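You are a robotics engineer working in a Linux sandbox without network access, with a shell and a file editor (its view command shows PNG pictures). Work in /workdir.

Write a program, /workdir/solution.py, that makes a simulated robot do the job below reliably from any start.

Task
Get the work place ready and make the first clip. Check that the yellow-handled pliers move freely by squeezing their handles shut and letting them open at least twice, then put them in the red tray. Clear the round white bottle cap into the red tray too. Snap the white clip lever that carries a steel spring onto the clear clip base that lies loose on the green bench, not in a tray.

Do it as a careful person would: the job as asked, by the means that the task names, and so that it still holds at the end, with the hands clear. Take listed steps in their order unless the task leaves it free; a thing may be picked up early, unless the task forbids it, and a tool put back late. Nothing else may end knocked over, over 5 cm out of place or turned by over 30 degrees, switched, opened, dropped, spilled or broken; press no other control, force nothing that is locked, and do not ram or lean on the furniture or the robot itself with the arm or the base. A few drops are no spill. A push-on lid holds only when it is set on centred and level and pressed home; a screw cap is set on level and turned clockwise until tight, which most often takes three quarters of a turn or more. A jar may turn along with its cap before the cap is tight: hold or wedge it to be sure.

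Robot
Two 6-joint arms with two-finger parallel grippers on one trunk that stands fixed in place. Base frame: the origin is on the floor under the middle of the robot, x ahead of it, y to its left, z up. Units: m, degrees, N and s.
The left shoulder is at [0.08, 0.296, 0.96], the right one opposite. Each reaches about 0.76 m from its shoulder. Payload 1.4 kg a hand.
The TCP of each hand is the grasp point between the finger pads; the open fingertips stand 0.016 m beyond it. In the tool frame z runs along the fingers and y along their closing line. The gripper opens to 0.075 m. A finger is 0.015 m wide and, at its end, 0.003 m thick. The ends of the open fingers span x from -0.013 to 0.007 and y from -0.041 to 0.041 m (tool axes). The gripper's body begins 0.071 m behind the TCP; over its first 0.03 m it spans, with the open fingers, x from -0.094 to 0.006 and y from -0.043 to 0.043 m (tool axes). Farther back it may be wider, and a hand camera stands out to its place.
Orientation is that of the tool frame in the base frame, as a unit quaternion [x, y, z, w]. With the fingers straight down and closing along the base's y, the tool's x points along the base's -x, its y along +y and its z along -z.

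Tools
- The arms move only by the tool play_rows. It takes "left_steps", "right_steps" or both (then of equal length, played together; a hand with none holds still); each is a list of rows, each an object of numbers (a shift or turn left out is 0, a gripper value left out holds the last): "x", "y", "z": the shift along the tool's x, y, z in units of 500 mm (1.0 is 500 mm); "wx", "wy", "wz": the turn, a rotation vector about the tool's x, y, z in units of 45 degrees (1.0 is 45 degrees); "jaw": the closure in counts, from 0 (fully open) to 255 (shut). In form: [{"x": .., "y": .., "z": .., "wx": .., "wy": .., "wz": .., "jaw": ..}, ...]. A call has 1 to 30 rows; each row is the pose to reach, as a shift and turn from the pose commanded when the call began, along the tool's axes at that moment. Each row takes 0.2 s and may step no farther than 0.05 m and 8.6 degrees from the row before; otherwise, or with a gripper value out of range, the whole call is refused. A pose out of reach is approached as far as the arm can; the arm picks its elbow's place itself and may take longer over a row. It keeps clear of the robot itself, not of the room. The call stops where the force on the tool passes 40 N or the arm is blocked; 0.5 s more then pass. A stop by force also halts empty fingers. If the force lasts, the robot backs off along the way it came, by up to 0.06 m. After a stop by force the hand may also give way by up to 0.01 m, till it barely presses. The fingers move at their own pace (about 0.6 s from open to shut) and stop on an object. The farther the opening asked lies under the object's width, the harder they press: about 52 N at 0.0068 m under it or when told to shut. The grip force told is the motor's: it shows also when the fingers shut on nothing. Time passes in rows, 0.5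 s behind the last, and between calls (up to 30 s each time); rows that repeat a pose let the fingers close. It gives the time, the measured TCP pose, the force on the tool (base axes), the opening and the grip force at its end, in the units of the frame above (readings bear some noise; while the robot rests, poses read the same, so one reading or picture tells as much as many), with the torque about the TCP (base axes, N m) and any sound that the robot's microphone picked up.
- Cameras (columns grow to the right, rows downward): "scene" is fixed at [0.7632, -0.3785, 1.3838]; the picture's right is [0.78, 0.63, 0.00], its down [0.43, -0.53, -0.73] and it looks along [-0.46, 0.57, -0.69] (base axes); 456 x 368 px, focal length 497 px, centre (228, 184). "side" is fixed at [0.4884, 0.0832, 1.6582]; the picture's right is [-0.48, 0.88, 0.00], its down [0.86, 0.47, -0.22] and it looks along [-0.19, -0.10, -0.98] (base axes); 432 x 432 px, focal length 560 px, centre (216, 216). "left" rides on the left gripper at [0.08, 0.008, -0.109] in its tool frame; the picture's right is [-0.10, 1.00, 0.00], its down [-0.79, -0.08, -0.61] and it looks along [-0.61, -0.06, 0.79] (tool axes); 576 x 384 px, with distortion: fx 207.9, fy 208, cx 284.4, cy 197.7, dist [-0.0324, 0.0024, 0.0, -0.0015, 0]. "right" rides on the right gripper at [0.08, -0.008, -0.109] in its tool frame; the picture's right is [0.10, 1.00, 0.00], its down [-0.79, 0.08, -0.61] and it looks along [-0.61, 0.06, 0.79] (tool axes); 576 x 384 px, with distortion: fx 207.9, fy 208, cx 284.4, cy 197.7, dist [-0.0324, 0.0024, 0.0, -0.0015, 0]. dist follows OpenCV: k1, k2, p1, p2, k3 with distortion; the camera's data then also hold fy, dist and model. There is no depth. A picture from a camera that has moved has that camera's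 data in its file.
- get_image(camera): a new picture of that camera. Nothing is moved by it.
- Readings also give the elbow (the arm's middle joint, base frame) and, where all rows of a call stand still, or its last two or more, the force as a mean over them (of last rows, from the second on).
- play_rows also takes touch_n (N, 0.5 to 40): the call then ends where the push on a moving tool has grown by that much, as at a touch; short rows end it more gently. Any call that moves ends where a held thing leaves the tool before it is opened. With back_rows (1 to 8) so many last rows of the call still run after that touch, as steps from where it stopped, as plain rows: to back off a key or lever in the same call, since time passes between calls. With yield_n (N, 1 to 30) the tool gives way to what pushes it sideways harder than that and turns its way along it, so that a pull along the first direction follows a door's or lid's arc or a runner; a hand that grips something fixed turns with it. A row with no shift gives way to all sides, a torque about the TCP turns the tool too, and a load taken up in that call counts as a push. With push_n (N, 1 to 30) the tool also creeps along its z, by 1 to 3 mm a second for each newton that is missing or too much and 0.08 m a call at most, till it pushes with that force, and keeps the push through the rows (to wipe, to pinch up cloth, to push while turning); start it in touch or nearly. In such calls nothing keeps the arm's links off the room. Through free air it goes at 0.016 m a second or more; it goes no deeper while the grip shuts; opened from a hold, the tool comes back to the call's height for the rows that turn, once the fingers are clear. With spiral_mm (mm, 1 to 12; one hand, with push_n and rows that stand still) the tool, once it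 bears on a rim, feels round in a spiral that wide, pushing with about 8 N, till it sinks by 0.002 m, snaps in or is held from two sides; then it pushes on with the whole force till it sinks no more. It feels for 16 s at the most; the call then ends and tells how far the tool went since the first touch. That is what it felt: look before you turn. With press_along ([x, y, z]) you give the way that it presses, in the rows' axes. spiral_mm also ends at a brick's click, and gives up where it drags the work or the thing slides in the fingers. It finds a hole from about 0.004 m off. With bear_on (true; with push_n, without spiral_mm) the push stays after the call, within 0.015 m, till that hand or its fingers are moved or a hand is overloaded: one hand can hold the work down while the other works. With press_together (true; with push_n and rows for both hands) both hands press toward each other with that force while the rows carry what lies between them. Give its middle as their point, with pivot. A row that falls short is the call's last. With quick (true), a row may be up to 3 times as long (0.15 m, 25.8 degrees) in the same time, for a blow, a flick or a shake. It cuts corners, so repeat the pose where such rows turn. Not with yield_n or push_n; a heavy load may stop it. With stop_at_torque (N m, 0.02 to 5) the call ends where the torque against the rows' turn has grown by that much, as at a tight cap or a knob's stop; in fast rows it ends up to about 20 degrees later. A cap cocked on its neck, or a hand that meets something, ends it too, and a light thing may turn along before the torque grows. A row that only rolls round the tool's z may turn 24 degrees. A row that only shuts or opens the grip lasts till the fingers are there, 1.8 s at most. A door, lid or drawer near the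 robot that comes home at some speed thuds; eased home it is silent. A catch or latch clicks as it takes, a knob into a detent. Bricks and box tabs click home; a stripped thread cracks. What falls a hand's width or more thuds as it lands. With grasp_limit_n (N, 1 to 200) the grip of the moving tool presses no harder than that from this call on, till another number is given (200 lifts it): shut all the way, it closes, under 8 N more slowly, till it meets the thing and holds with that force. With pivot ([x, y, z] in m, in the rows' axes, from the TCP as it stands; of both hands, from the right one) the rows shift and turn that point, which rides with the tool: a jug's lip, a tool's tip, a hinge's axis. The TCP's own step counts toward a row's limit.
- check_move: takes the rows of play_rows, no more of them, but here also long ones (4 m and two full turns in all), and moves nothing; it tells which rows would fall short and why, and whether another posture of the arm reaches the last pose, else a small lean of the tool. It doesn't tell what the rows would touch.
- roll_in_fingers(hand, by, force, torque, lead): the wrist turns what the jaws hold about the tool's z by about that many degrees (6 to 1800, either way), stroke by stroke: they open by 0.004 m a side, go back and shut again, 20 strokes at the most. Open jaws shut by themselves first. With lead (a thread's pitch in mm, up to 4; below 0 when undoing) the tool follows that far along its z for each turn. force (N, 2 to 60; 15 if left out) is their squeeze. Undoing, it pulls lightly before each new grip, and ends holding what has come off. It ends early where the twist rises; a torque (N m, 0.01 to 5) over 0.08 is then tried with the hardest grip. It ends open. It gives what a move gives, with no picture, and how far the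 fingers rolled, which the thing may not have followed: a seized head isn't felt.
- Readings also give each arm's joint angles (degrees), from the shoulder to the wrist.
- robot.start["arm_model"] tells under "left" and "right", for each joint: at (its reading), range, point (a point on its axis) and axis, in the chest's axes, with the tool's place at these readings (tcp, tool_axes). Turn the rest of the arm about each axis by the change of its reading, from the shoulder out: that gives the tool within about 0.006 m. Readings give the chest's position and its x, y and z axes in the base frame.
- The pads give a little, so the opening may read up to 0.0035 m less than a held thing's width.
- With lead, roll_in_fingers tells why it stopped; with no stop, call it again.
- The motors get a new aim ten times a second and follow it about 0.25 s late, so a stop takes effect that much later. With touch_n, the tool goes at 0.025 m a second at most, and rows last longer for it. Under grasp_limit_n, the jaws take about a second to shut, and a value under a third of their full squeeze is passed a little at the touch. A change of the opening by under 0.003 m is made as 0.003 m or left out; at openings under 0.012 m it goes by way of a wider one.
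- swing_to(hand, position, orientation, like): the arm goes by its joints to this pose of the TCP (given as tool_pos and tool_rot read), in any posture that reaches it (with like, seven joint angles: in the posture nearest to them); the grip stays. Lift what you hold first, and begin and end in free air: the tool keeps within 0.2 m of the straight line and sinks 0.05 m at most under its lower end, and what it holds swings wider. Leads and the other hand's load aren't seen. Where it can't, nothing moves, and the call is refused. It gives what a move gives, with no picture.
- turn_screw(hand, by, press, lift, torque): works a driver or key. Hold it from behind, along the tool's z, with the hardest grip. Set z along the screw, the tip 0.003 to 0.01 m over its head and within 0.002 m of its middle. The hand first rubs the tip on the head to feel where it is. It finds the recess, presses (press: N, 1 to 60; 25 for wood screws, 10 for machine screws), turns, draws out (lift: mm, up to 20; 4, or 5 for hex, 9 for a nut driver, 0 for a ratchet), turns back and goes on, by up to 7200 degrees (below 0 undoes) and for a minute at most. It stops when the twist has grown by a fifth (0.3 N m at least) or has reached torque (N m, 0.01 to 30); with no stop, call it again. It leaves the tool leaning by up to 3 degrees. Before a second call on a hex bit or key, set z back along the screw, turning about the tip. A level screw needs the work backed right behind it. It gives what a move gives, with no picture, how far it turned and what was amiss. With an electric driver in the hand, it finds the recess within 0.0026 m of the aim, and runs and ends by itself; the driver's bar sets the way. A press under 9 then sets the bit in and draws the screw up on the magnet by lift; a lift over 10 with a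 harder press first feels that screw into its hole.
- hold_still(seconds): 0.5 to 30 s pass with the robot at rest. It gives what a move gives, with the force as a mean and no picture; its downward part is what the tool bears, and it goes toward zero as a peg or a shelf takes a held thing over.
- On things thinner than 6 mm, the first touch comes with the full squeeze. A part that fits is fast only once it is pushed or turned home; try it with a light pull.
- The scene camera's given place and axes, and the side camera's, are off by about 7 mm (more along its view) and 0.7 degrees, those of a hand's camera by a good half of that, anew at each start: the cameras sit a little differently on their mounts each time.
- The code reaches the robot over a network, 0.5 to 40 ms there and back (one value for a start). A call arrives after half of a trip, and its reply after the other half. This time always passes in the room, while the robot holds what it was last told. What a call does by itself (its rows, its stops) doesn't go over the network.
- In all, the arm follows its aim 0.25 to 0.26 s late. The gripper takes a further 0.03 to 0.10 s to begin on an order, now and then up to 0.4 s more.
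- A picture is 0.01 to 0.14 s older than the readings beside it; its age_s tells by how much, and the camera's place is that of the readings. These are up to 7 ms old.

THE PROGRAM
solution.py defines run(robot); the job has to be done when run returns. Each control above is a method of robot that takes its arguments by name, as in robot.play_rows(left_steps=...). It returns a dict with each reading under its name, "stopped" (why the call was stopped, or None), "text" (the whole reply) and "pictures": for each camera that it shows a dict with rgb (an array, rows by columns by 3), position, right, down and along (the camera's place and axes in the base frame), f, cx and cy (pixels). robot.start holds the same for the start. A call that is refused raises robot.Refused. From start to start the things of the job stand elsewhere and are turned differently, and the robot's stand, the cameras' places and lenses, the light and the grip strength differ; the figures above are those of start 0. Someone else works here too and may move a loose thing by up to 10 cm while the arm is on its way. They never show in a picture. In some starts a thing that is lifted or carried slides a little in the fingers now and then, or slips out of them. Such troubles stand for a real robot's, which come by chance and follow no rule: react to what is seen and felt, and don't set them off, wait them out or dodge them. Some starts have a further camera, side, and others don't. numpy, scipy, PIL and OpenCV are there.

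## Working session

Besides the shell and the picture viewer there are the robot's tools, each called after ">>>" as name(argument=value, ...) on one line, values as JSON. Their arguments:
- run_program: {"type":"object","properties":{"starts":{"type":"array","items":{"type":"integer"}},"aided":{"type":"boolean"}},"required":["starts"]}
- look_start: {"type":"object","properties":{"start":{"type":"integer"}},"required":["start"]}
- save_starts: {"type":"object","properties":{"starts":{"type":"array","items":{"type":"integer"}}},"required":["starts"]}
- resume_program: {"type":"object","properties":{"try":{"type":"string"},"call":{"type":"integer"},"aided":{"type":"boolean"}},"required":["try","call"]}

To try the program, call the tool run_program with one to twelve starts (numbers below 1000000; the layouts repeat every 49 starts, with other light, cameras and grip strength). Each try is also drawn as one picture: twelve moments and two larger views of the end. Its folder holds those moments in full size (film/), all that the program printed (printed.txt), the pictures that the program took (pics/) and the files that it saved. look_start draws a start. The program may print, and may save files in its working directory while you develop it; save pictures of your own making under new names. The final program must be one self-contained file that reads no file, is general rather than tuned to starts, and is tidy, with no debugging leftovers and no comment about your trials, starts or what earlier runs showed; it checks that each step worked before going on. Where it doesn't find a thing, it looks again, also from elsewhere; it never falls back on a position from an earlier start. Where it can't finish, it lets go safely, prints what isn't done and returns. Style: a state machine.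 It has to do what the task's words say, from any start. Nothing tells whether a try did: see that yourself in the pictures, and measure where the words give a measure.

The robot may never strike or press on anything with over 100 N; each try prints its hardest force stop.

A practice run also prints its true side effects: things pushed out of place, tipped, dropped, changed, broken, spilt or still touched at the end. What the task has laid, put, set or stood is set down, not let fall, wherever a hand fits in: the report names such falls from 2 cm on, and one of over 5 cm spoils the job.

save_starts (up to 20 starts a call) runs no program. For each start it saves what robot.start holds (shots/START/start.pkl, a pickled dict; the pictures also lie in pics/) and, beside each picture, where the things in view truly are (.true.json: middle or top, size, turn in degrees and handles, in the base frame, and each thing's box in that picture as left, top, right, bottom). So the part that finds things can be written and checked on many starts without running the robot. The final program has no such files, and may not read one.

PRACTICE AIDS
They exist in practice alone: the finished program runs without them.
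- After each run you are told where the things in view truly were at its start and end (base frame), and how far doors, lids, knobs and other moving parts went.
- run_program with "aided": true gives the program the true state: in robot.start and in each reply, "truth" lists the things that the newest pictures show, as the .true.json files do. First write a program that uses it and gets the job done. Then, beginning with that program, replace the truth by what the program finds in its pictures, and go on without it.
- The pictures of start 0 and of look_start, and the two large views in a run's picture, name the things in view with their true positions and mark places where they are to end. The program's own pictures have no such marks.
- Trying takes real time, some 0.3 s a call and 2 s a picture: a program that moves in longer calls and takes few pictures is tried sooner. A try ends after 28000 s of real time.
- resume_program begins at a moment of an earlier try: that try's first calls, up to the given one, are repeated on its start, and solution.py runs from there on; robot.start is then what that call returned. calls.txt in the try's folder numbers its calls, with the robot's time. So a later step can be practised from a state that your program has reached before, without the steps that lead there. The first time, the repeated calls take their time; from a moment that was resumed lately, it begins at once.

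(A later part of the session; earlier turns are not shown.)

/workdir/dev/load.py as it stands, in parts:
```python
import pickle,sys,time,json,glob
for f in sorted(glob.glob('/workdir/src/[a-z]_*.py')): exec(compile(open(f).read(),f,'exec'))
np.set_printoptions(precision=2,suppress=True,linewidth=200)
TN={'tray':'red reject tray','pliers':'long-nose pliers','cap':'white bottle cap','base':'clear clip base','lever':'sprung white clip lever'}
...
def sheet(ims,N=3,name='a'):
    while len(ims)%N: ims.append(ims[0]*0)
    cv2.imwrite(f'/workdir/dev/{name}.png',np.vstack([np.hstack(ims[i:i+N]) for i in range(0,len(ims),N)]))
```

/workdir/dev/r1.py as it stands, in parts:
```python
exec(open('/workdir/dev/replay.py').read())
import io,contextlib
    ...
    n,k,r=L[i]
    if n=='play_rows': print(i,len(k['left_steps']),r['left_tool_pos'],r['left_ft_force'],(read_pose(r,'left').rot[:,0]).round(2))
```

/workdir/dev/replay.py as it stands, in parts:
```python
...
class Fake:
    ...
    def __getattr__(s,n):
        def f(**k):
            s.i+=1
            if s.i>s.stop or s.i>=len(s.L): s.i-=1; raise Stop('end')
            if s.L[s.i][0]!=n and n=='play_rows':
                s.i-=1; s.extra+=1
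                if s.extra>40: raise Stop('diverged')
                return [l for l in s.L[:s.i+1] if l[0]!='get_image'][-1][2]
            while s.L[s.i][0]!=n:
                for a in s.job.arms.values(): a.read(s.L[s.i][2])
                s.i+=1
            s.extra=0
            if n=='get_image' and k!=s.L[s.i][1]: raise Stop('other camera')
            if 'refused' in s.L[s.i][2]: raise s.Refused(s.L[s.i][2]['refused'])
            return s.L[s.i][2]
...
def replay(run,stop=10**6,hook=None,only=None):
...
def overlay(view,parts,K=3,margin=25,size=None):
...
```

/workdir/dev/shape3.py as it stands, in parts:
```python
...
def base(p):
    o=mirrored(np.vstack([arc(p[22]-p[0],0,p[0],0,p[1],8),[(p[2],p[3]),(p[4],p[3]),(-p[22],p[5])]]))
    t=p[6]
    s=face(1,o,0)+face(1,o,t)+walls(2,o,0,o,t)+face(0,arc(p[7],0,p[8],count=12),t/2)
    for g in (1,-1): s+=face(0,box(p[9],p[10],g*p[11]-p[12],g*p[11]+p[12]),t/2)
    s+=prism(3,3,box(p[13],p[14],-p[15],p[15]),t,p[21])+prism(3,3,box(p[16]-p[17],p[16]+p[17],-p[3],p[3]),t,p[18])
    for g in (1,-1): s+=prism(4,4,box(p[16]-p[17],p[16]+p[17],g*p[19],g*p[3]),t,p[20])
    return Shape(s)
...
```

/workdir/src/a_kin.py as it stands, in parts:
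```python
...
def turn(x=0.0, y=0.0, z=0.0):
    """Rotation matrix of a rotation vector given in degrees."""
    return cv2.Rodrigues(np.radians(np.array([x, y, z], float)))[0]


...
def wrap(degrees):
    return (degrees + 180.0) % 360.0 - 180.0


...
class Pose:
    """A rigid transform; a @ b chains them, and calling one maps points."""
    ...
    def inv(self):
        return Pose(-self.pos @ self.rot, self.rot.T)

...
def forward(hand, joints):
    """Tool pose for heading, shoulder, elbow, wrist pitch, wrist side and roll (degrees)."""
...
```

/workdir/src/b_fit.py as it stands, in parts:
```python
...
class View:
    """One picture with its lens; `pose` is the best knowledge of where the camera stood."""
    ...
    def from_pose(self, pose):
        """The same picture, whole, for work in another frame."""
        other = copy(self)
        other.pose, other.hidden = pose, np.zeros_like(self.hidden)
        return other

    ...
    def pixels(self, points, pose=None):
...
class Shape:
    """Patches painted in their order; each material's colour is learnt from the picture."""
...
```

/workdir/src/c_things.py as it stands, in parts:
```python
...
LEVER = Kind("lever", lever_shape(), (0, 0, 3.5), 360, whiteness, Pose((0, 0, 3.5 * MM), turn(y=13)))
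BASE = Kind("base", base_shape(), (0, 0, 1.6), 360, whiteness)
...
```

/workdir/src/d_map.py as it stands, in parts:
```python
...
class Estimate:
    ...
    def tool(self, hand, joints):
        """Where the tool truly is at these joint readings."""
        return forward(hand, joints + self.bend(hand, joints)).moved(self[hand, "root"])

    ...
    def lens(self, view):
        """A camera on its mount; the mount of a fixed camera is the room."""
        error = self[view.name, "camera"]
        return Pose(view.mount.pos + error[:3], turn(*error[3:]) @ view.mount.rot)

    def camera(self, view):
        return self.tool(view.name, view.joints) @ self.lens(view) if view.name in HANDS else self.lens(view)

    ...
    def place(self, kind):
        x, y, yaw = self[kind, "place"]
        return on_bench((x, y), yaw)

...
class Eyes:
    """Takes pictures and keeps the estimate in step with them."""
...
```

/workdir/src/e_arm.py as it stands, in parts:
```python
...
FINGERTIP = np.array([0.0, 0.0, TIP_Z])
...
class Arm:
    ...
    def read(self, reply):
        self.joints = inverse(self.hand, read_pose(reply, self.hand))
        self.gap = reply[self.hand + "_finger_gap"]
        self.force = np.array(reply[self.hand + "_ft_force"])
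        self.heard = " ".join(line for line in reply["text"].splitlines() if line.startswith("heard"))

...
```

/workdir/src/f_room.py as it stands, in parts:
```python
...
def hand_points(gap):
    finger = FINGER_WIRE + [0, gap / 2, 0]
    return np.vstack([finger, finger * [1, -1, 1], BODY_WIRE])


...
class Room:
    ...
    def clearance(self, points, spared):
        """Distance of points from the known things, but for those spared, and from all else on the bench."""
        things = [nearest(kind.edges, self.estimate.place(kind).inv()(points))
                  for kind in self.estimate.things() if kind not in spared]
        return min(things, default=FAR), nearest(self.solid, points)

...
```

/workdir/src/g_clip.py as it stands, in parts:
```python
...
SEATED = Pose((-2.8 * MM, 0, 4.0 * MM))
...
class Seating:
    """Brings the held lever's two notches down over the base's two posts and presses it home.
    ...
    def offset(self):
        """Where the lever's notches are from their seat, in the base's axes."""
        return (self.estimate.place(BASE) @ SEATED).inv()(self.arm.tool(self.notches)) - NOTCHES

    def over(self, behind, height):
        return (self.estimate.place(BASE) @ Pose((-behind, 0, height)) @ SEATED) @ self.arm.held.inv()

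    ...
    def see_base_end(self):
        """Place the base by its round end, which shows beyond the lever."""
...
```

View /workdir/dev/a.png

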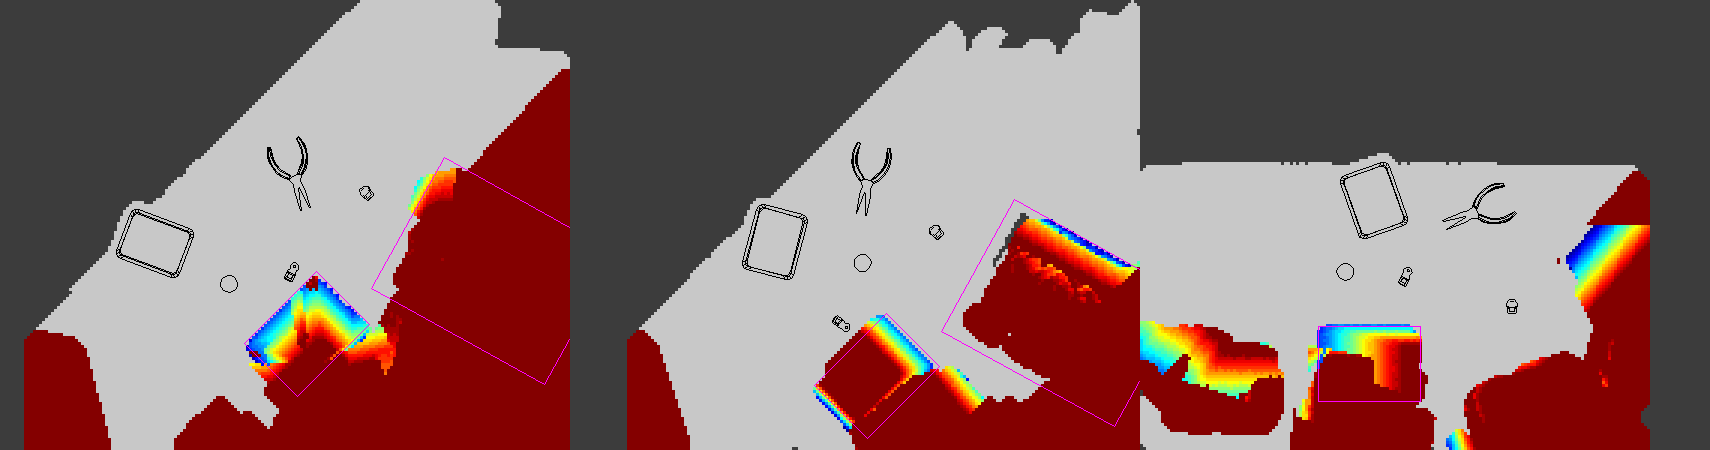

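```bash
cd /workdir; cat > dev/r2.py <<'E'
exec(open('/workdir/dev/replay.py').read())
import io,contextlib
def truth():
    T={}
    for l in FK.L[max(0,FK.i-12):FK.i+1]:
        for t in l[2].get('truth',[]): T[t['name']]=t
    return T
O=[]
sb=Seating.stand_behind
def f(s):
    i0=FK.i; sb(s); T=truth(); E=s.estimate
    if TN['base'] in T and TN['lever'] in T:
        eb=E.place(BASE).yaw; el=(s.arm.tool@s.arm.held).yaw; tb=T[TN['base']]['yaw']; tl=T[TN['lever']]['yaw']
        F=np.array([l[2]['left_ft_force'] for l in FK.L[i0+1:FK.i+1] if l[0]=='play_rows'])
        O.append('%d pos %s base err %.1f lever err %.1f | est rel %.1f true rel %.0f inhand %.1f tilt %d maxF %.0f room %.0f'%(FK.i,(E.place(BASE).pos[:2]*1000).round(),wrap(eb-tb),wrap(el-tl),wrap(el-eb),wrap(tl-tb),np.degrees(np.arcsin(s.arm.held.rot[1,0])),T[TN['lever']]['tilt'],np.abs(F[:,:2]).max(),FK.job.room.clearance(s.over(.024,.011)(hand_points(.016)),[BASE])[1]*1000))
Seating.stand_behind=f
with contextlib.redirect_stdout(io.StringIO()): replay(sys.argv[1],int(sys.argv[2]))
print(sys.argv[1],'\n'.join(O))
E
(python3 dev/r2.py 037_start8 1300 > /tmp/a & (python3 dev/r2.py 037_start5 400; python3 dev/r2.py 037_start6 400; python3 dev/r2.py 037_start7 400;python3 dev/r2.py 037_start14 400) > /tmp/b; wait); cat /tmp/a /tmp/b; grep -e choose -e 'took lever' -e IN -e snap -e relay runs/037_start8/dbg.txt | tail -22 | cut -c1-100
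```

```text
037_start8 295 pos [451. 100.] base err 0.2 lever err 4.4 | est rel 0.2 true rel -4 inhand -4.4 tilt 2 maxF 4 room 9
037_start5 174 pos [383. 145.] base err -0.5 lever err 1.4 | est rel -0.1 true rel -2 inhand -1.0 tilt 2 maxF 4 room 40
037_start6 297 pos [376.  29.] base err -0.8 lever err -1.8 | est rel 0.1 true rel 1 inhand 0.8 tilt 2 maxF 2 room 40
037_start7 227 pos [462.  84.] base err -0.1 lever err 1.0 | est rel 0.0 true rel -1 inhand -2.2 tilt 3 maxF 11 room 40
[237] choose lever left ease 12.0 face 0 lean 18 bank 0
[237] relay 1.5s base left ease 1.7 face 0 lean 30 bank 0 goal [450. 100.] -120
[266] choose base left ease 12.0 face 0 lean 5 bank 0
[288] took lever gap 16.2 held [ 6.03  0.   14.65]
Setback in snapping the lever onto the base: the lever did not snap onto the base
[883] choose lever left ease 12.0 face 0 lean 18 bank 0
[883] choose base left ease 9.5 face 0 lean 5 bank 0
[901] took lever gap 16.1 held [ 5.86  0.   14.47]
Setback in snapping the lever onto the base: the lever did not snap onto the base
[1486] choose lever left ease 12.0 face 0 lean 18 bank 0
[1486] choose base left ease 10.7 face 0 lean 5 bank 0
[1509] took lever gap 16.2 held [ 5.43  0.   14.27]
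Setback in snapping the lever onto the base: the lever did not snap onto the base
[2053] choose lever left ease 12.0 face 0 lean 18 bank 0
[2053] choose base left ease 5.0 face 0 lean 5 bank 0
[2072] took lever gap 14.1 held [ 5.69  0.   15.24]
Setback in snapping the lever onto the base: the lever did not snap onto the base
[2669] choose lever left ease 9.7 face 0 lean 18 bank 0
[2669] choose base left ease 9.5 face 0 lean 5 bank 0
[2688] took lever gap 16.1 held [ 5.91  0.   14.92]
[3096]   IN after 17 [0.23 0.49 1.56]
[3100]     press 16 z -1.8 Fz 15.2 gap 16.0 heard: snapTraceback (most recent call last):
  File "/workdir/dev/r2.py", line 17, in <module>
    with contextlib.redirect_stdout(io.StringIO()): replay(sys.argv[1],int(sys.argv[2]))
                                                    ~~~~~~^^^^^^^^^^^^^^^^^^^^^^^^^^^^^^
  File "<string>", line 37, in replay
  File "/workdir/src/h_job.py", line 218, in run
    getattr(self, state)()
    ~~~~~~~~~~~~~~~~~~~~^^
  File "/workdir/src/h_job.py", line 283, in make_clip
    seating.run()
    ~~~~~~~~~~~^^
  File "/workdir/src/g_clip.py", line 139, in run
    if any(self.dips_in() for _ in range(3)):
       ~~~^^^^^^^^^^^^^^^^^^^^^^^^^^^^^^^^^^
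  File "/workdir/src/g_clip.py", line 139, in <genexpr>
    if any(self.dips_in() for _ in range(3)):
           ~~~~~~~~~~~~^^
  File "/workdir/src/g_clip.py", line 117, in dips_in
    self.line_up(aim, HOVER, 0.25 * MM)
    ~~~~~~~~~~~~^^^^^^^^^^^^^^^^^^^^^^^
  File "/workdir/src/g_clip.py", line 83, in line_up
    self.see_base_end()
    ~~~~~~~~~~~~~~~~~^^
  File "/workdir/src/g_clip.py", line 51, in see_base_end
    view, place = self.eyes.view(self.arm.hand), self.estimate.place(BASE)
                  ~~~~~~~~~~~~~~^^^^^^^^^^^^^^^
  File "/workdir/src/d_map.py", line 161, in view
    view = View(name, picture or self.robot.get_image(camera=name)["pictures"][name])
                                 ~~~~~~~~~~~~~~~~~~~~^^^^^^^^^^^^^
  File "<string>", line 23, in f
IndexError: list index out of range
```

```bash
cd /workdir; cat >> dev/replay.py <<'E'
def with_down_look(after=None):
    lift=Seating.lift
    def l(s):
        s.see_base_end()
        if after: after(s)
        lift(s)
    Seating.lift=l
def truth():
    T={}
    for l in FK.L[max(0,FK.i-30):FK.i+1]:
        for t in l[2].get('truth',[]): T[t['name']]=t
    return T
E
cat > dev/r2.py <<'E'
exec(open('/workdir/dev/replay.py').read())
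import io,contextlib
ims=[]; O=[]; LAST=[None]
ov=Eyes.view
def v(e,*a):
    LAST[0]=ov(e,*a); return LAST[0]
Eyes.view=v
def shot_(s,tag):
    view=LAST[0]; E=s.estimate; view=view.from_pose(E.camera(view))
    parts=BASE.parts(E.place(BASE))+[(LEVER.shape,s.arm.tool@s.arm.held)]
    a=overlay(view,parts,margin=5,size=(200,250)); b=overlay(view,[(Shape([(0,np.vstack([p(sh.points) for sh,p in parts]))]),Pose())],margin=5,size=(200,250))
    im=np.hstack([a,b]); cv2.putText(im,'%d %s'%(FK.i,tag),(3,245),0,.5,(0,255,255),1); ims.append(im)
want=[int(a) for a in sys.argv[2].split(',')]
def down(s):
    if FK.i in want: shot_(s,'down %s'%(s.offset()*1000).round(1))
with_down_look(down)
sl=Seating.see_lever
def f(s,view):
    sl(s,view)
    if any(0<=w-FK.i<=2 for w in want): shot_(s,'behind')
Seating.see_lever=f
with contextlib.redirect_stdout(io.StringIO()): replay(sys.argv[1],max(want)+1)
pickle.dump(ims,open('/tmp/%s.pkl'%sys.argv[1],'wb'))
E
(python3 dev/r2.py 037_start8 295,311,339,373,442,502,559,590 & (python3 dev/r2.py 037_start7 227,238,263,270); wait); python3 - <<'E'
exec(open('/workdir/dev/load.py').read())
sheet(pickle.load(open('/tmp/037_start8.pkl','rb'))+pickle.load(open('/tmp/037_start7.pkl','rb')),4)
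E
```

```text
(no output)
```

View /workdir/dev/a.png

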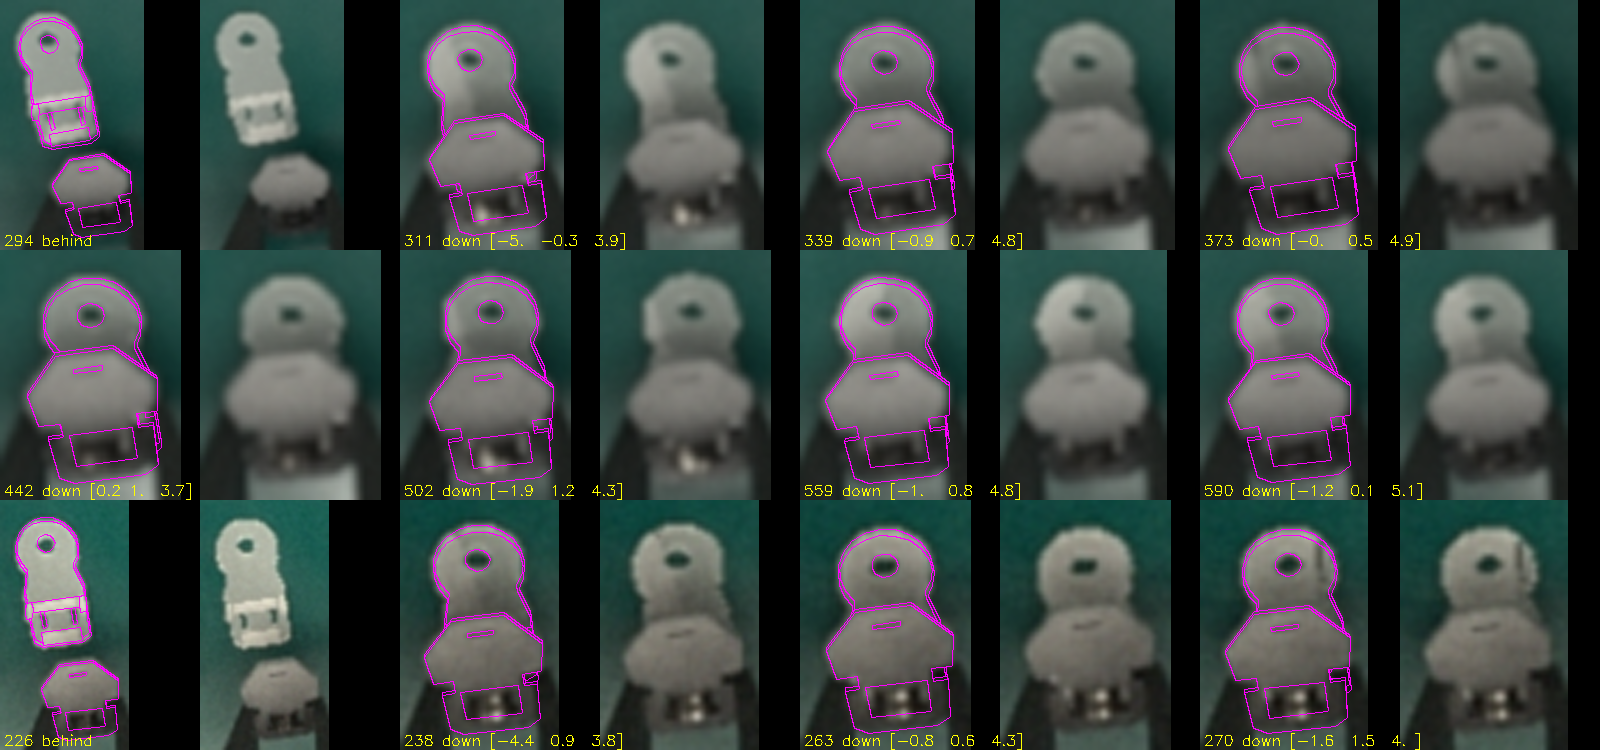

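```bash
cd /workdir; cp -r src old/src3; sed -i "s#glob.glob('/workdir/src/\[a-z\]_\*.py')#glob.glob('/workdir/'+os.environ.get('SRC','src')+'/[a-z]_*.py')#; s/^import pickle,sys,time,json,glob/import pickle,sys,time,json,glob,os/" dev/load.py; cat > dev/mkseat.py <<'E'
exec(open('/workdir/dev/replay.py').read())
import io,contextlib
D=[]; LAST=[None]; ov=Eyes.view; tup=lambda p:(p.pos,p.rot)
def v(e,*a):
    LAST[0]=ov(e,*a); return LAST[0]
Eyes.view=v
def note(s,tag):
    view=LAST[0]; E=s.estimate; T=truth(); r=FK.L[FK.i][2]; pic=dict(r['pictures'][view.name]); 
    uv=view.pixels((s.arm.held.pos),E.lens(view)).astype(int); im=pic['rgb']; pic['rgb']=None
    D.append(dict(run=sys.argv[1],call=FK.i,tag=tag,seat=id(s)%9973,pic=pic,lo=uv-[50,90],crop=im[uv[1]-90:uv[1]+40,uv[0]-50:uv[0]+50].copy(),gap=view.gap,lens=tup(E.lens(view)),tool=tup(s.arm.tool),held=tup(s.arm.held),base=tup(E.place(BASE)),off=s.offset(),tb=T.get(TN['base']),tl=T.get(TN['lever']),joints=s.arm.joints,command=s.arm.command))
sb=Seating.see_base_end
def f(s): sb(s); note(s,'hover')
Seating.see_base_end=f
def down(s): D[-1]['tag']='down'
with_down_look(down)
tr=Eyes.track; CUR=[None]
si=Seating.stand_behind
def g(s): CUR[0]=s; si(s); CUR[0]=None
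Seating.stand_behind=g
def t(e,view,kind):
    r=tr(e,view,kind)
    if CUR[0]: note(CUR[0],'behind')
    return r
Eyes.track=t
di=Seating.dips_in
def d(s):
    r=di(s); h=[x for x in D if x['tag']=='hover'][-1]; h['in']=r; h['land']=None; return r
Seating.dips_in=d
with contextlib.redirect_stdout(io.StringIO()): replay(sys.argv[1])
print(sys.argv[1],FK.i,len(FK.L),len(D))
os.makedirs('dev/seat',exist_ok=True); pickle.dump(D,open('dev/seat/%s.pkl'%sys.argv[1],'wb'))
E
(python3 dev/mkseat.py 037_start8 & (for s in 5 6 7 14; do python3 dev/mkseat.py 037_start$s; done; SRC=old/src2 python3 dev/mkseat.py 036_start2); wait)
```

```text
037_start5 289 290 47
037_start6 330 331 11
037_start8 3106 3107 1224
037_start7 286 287 24
037_start14 311 312 33
036_start2 281 282 34
```

```bash
cd /workdir; (SRC=old/src2 python3 dev/mkseat.py 036_start0 & SRC=old/src2 python3 dev/mkseat.py 036_start1; wait)
```

```text
036_start1 495 496 35
036_start0 606 607 58
```

```bash
cd /workdir; cat > dev/seatlib.py <<'E'
exec(open('/workdir/dev/load.py').read())
def load_all(): return [d for f in sorted(glob.glob('/workdir/dev/seat/*.pkl')) for d in pickle.load(open(f,'rb'))]
def view_of(d):
    pic=dict(d['pic']); im=np.zeros((384,576,3),np.uint8); x,y=d['lo']; im[y:y+130,x:x+100]=d['crop']; pic['rgb']=im
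    v=View('left',pic); v.pose=Pose(*d['lens']); return v
def true_rel(d):
    a,b=d['tl'],d['tb']; return np.r_[(np.array(a['centre'])-b['centre'])@turn(z=b['yaw'])*1000+[2.8,0,-1],wrap(a['yaw']-b['yaw'])]
def rel(lever,base):
    p=(base@SEATED).inv()@lever; return np.r_[p.pos*1000,p.yaw]
def groups(D):
    G={}; 
    for d in D: G.setdefault((d['run'],d['seat']),[]).append(d)
    return G
E
python3 - <<'E'
exec(open('/workdir/dev/seatlib.py').read())
D=[d for d in load_all() if d['tl'] and d['tb']]
for k,g in groups(D).items():
    e=np.array([rel(Pose(*d['tool'])@Pose(*d['held']),Pose(*d['base']))-true_rel(d) for d in g if d['tag']=='hover'])
    dn=[d for d in g if d['tag']=='down']
    print(k[0],len(e),'gap %.1f'%(g[0]['gap']*1000),'err',e.mean(0),'sd',e.std(0),'down z meas %.1f true %.1f'%(np.mean([d['off'][2]*1000 for d in dn]),np.mean([true_rel(d)[2] for d in dn])),'lens',(g[0]['lens'][0]*1000).round(1),'held',(g[0]['held'][0]*1000).round(1))
g=[d for d in D if d['run']=='037_start14' and d['tag']!='behind']
for d in g: print(d['call'],d['tag'],(d['off']*1000).round(2),d.get('in',''),(d['command']-d['joints'])[[1,3,4]].round(2),d['joints'][[1,2,3,4]].round(2))
E
```

```text
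036_start0 50 gap 14.3 err [-0.54  0.61  0.14 -4.25] sd [0.5  0.71 0.53 2.19] down z meas 3.8 true 3.2 lens [  80.    12.1 -108.7] held [ 6.8 -0.3 14.9]
036_start1 31 gap 14.3 err [-0.75  0.09  0.31 -0.7 ] sd [0.49 0.35 0.54 0.55] down z meas 3.7 true 4.0 lens [  78.8    5.7 -107.4] held [ 6.5 -0.3 14.3]
036_start2 28 gap 16.8 err [ 0.65  0.11  0.48 -0.9 ] sd [0.61 0.31 0.48 0.69] down z meas 4.1 true 3.5 lens [  82.3   10.3 -110.4] held [ 4.2 -0.3 14.6]
037_start14 29 gap 16.3 err [ 0.18 -0.28  0.91  1.55] sd [0.29 0.25 0.58 0.38] down z meas 4.1 true 3.0 lens [  82.5    5.7 -109.8] held [ 5.1  0.2 14.9]
037_start5 40 gap 14.3 err [-0.11 -0.43  0.45  2.09] sd [0.3  0.29 0.73 0.59] down z meas 3.8 true 3.8 lens [  85.2   11.2 -116. ] held [ 7.   0.3 14.5]
037_start6 9 gap 16.1 err [-0.06  0.27  0.38 -0.66] sd [0.45 0.21 0.54 0.45] down z meas 4.0 true 4.0 lens [  83.1    8.3 -112.5] held [ 5.4 -0.1 14.5]
037_start7 19 gap 14.3 err [-0.55  0.48  0.35 -0.36] sd [0.44 0.5  0.72 1.14] down z meas 4.0 true 3.7 lens [  83.7    6.5 -110.8] held [ 6.3  0.  14.6]
037_start8 226 gap 16.2 err [ 1.24 -0.25  1.49  0.48] sd [0.64 0.75 0.72 3.03] down z meas 4.7 true 3.7 lens [  81.7   10.2 -116.7] held [ 6.   0.8 14.5]
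037_start8 418 gap 16.1 err [ 1.98  0.24  1.46 -2.55] sd [2.75 1.04 0.63 4.97] down z meas 4.7 true 3.9 lens [  81.7   10.1 -117.1] held [ 6.2  0.2 14.4]
037_start8 381 gap 14.1 err [ 1.11 -0.16  1.14  0.76] sd [0.54 1.01 0.64 4.23] down z meas 4.5 true 3.9 lens [  81.8    9.9 -117.4] held [ 8.2 -0.1 15.3]
234 hover [-0.76  1.01  7.26]  [-1.02 -0.47 -0.24] [48.48 82.12 48.07 -4.82]
236 hover [-2.   -0.81  6.95]  [-0.84  0.02 -0.4 ] [48.25 82.56 47.14 -5.21]
238 hover [-2.28 -1.32  7.05]  [-0.86 -0.2  -0.45] [48.24 82.52 47.06 -5.51]
240 hover [-2.74 -1.36  7.26]  [-0.91 -0.5  -0.43] [48.27 82.37 47.32 -5.84]
242 hover [-3.33 -1.3   7.17]  [-0.86 -0.43 -0.49] [48.22 82.48 47.2  -5.99]
245 down [-4.66 -1.5   3.97]  [ 1.28  0.06 -0.23] [48.5  82.67 46.71 -6.25]
247 hover [-4.21 -1.37  5.1 ]  [-0.83 -0.07 -0.35] [48.4  82.59 46.84 -6.13]
249 hover [-4.22 -1.93  4.56]  [0.51 0.74 0.51] [48.35 82.89 46.43 -5.71]
251 hover [-0.31  1.13  5.79]  [-0.44  0.03  0.44] [48.36 82.68 47.43 -4.91]
253 hover [-0.24  1.05  5.71]  [-0.44 -0.39  0.34] [48.36 82.73 47.35 -4.8 ]
255 hover [-0.14 -0.72  5.61]  [-0.38 -0.09  0.29] [48.3  82.87 46.74 -4.75]
257 hover [-0.19 -0.81  5.63]  [-0.45 -0.25 -0.33] [48.37 82.74 46.91 -4.71]
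259 hover [-0.94 -0.33  5.84]  [-0.55 -0.61 -0.  ] [48.46 82.46 47.27 -5.14]
261 hover [-1.22 -1.96  5.63]  [-0.47 -0.06  0.23] [48.38 82.68 46.63 -5.09]
263 hover [-0.21 -0.37  5.79]  [-0.37  0.05  0.04] [48.28 82.87 46.91 -4.82]
265 hover [-0.73 -1.75  5.56]  [-0.56 -0.21 -0.08] [48.48 82.53 46.89 -5.01]
267 hover [-0.4  -0.36  5.79]  [-0.46  0.01  0.06] [48.38 82.65 47.18 -5.14]
269 hover [-0.27  0.09  5.8 ] False [-0.41 -0.2   0.06] [48.33 82.74 47.13 -5.14]
273 down [-0.63 -0.77  4.29]  [ 1.29  0.17 -0.26] [48.45 82.89 46.61 -5.12]
275 hover [-0.05 -0.77  5.5 ]  [-0.77 -0.04 -0.26] [48.34 82.8  46.81 -5.12]
277 hover [-0.2  -0.81  5.3 ]  [-0.79 -0.   -0.41] [48.36 82.81 46.78 -5.12]
279 hover [-0.34 -0.87  5.3 ]  [-0.83  0.15 -0.53] [48.39 82.75 46.81 -5.12]
281 hover [-0.49 -0.84  5.3 ]  [-0.81  0.21 -0.62] [48.38 82.77 46.79 -5.12]
283 hover [-0.45 -0.86  5.3 ]  [-0.81  0.24 -0.68] [48.38 82.77 46.79 -5.12]
285 hover [-0.39 -0.86  5.4 ]  [-0.8   0.26 -0.75] [48.37 82.77 46.81 -5.12]
287 hover [-1.53 -0.25  5.1 ]  [-0.8   0.15 -0.4 ] [48.37 82.8  46.95 -5.55]
289 hover [-0.97 -1.04  5.6 ]  [-0.74  0.    0.1 ] [48.31 82.82 46.76 -5.27]
291 hover [-0.84 -1.11  5.8 ]  [-0.75  0.15  0.23] [48.31 82.75 46.82 -5.27]
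293 hover [-0.86 -1.1   5.8 ]  [-0.75  0.2   0.23] [48.31 82.75 46.82 -5.27]
295 hover [-0.78 -0.71  6.41]  [-0.58  0.23  0.23] [48.15 82.91 46.83 -5.27]
297 hover [-1.04 -1.43  5.3 ] True [0.49 0.29 0.21] [48.18 83.13 46.32 -5.25]
```

```bash
cd /workdir; python3 - <<'E'
exec(open('/workdir/dev/seatlib.py').read())
D=[d for d in load_all() if d['tl'] and d['tb']]
# true in-hand yaw and estimate
rows=[]
for d in D:
    if d['tag']!='behind': continue
    tool,held,base=Pose(*d['tool']),Pose(*d['held']),Pose(*d['base'])
    est=wrap((tool@held).yaw-tool.yaw); true=wrap(true_rel(d)[3]-(tool.yaw-base.yaw)); rows.append((d['run'][-7:],round(d['gap']*1000),est,true,wrap(base.yaw-d['tb']['yaw'])))
for k in sorted(set(r[:2] for r in rows)):
    a=np.array([r[2:] for r in rows if r[:2]==k]); print(k,len(a),'est/true/base err mean',a.mean(0),'sd',a.std(0))
# noise per nudge against elbow
for k,g in groups(D).items():
    r=[]
    for a,b in zip(g,g[1:]):
        if a['tag']==b['tag']=='hover' and b['call']-a['call']==2:
            J=np.array([forward('left',a['joints']+s)(FINGERTIP)-forward('left',a['joints'])(FINGERTIP) for s in .01*np.eye(6)])*1e5
            dc=b['command']-a['command']; dq=b['joints']-a['joints']
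            r.append(np.r_[dq[2],(b['joints']-b['command'])[2],dq[3]*(abs(dc[3])<1e-6),np.abs(dc).max()])
    r=np.array(r); print(k[0],len(r),'elbow %.0f'%g[0]['joints'][2],'rms elbow step %.2f lag %.2f+-%.2f'%(r[:,0].std(),r[:,1].mean(),r[:,1].std()))
    if len(r)>200:
        for lo,hi in ((0,.05),(.05,.1),(.1,.2),(.2,.4),(.4,.8),(.8,3)):
            m=(r[:,3]>lo)&(r[:,3]<=hi); print('    cmd step',lo,hi,m.sum(),'elbow rms %.2f'%r[m,0].std() if m.any() else '')
E
```

```text
('_start0', 14) 3 est/true/base err mean [-0.36  1.14  0.41] sd [0.83 0.09 0.12]
('_start1', 14) 2 est/true/base err mean [-1.86 -0.12 -0.18] sd [0.33 0.1  0.09]
('_start2', 17) 2 est/true/base err mean [-2.1  -0.61 -0.16] sd [0.34 0.14 0.24]
('_start5', 14) 3 est/true/base err mean [ 1.51 -0.33 -0.25] sd [0.45 0.23 0.17]
('_start6', 16) 1 est/true/base err mean [-0.8   0.24 -0.85] sd [0. 0. 0.]
('_start7', 14) 2 est/true/base err mean [ 2.15  1.64 -0.  ] sd [0.15 0.29 0.06]
('_start8', 14) 13 est/true/base err mean [-0.05  0.23  0.19] sd [0.44 0.43 0.3 ]
('_start8', 16) 69 est/true/base err mean [-0.26 -0.12  0.17] sd [2.97 0.72 0.41]
('start14', 16) 2 est/true/base err mean [ 1.6   1.2  -0.06] sd [0.08 0.11 0.13]
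036_start0 44 elbow 85 rms elbow step 0.13 lag 0.26+-0.20
036_start1 28 elbow 86 rms elbow step 0.15 lag 0.04+-0.24
036_start2 23 elbow 82 rms elbow step 0.21 lag -0.01+-0.08
037_start14 26 elbow 80 rms elbow step 0.17 lag -0.07+-0.16
037_start5 35 elbow 106 rms elbow step 0.15 lag -0.10+-0.12
037_start6 7 elbow 92 rms elbow step 0.14 lag -0.02+-0.09
037_start7 15 elbow 68 rms elbow step 0.24 lag 0.11+-0.18
037_start8 201 elbow 81 rms elbow step 0.15 lag -0.20+-0.21
    cmd step 0 0.05 2 elbow rms 0.01
    cmd step 0.05 0.1 42 elbow rms 0.11
    cmd step 0.1 0.2 55 elbow rms 0.09
    cmd step 0.2 0.4 40 elbow rms 0.13
    cmd step 0.4 0.8 27 elbow rms 0.14
    cmd step 0.8 3 35 elbow rms 0.25
037_start8 368 elbow 70 rms elbow step 0.17 lag 0.02+-0.23
    cmd step 0 0.05 3 elbow rms 0.02
    cmd step 0.05 0.1 67 elbow rms 0.12
    cmd step 0.1 0.2 85 elbow rms 0.14
    cmd step 0.2 0.4 66 elbow rms 0.20
    cmd step 0.4 0.8 70 elbow rms 0.20
    cmd step 0.8 3 77 elbow rms 0.18
037_start8 338 elbow 67 rms elbow step 0.16 lag 0.16+-0.23
    cmd step 0 0.05 9 elbow rms 0.16
    cmd step 0.05 0.1 44 elbow rms 0.13
    cmd step 0.1 0.2 109 elbow rms 0.13
    cmd step 0.2 0.4 52 elbow rms 0.12
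    cmd step 0.4 0.8 59 elbow rms 0.21
    cmd step 0.8 3 65 elbow rms 0.21
```

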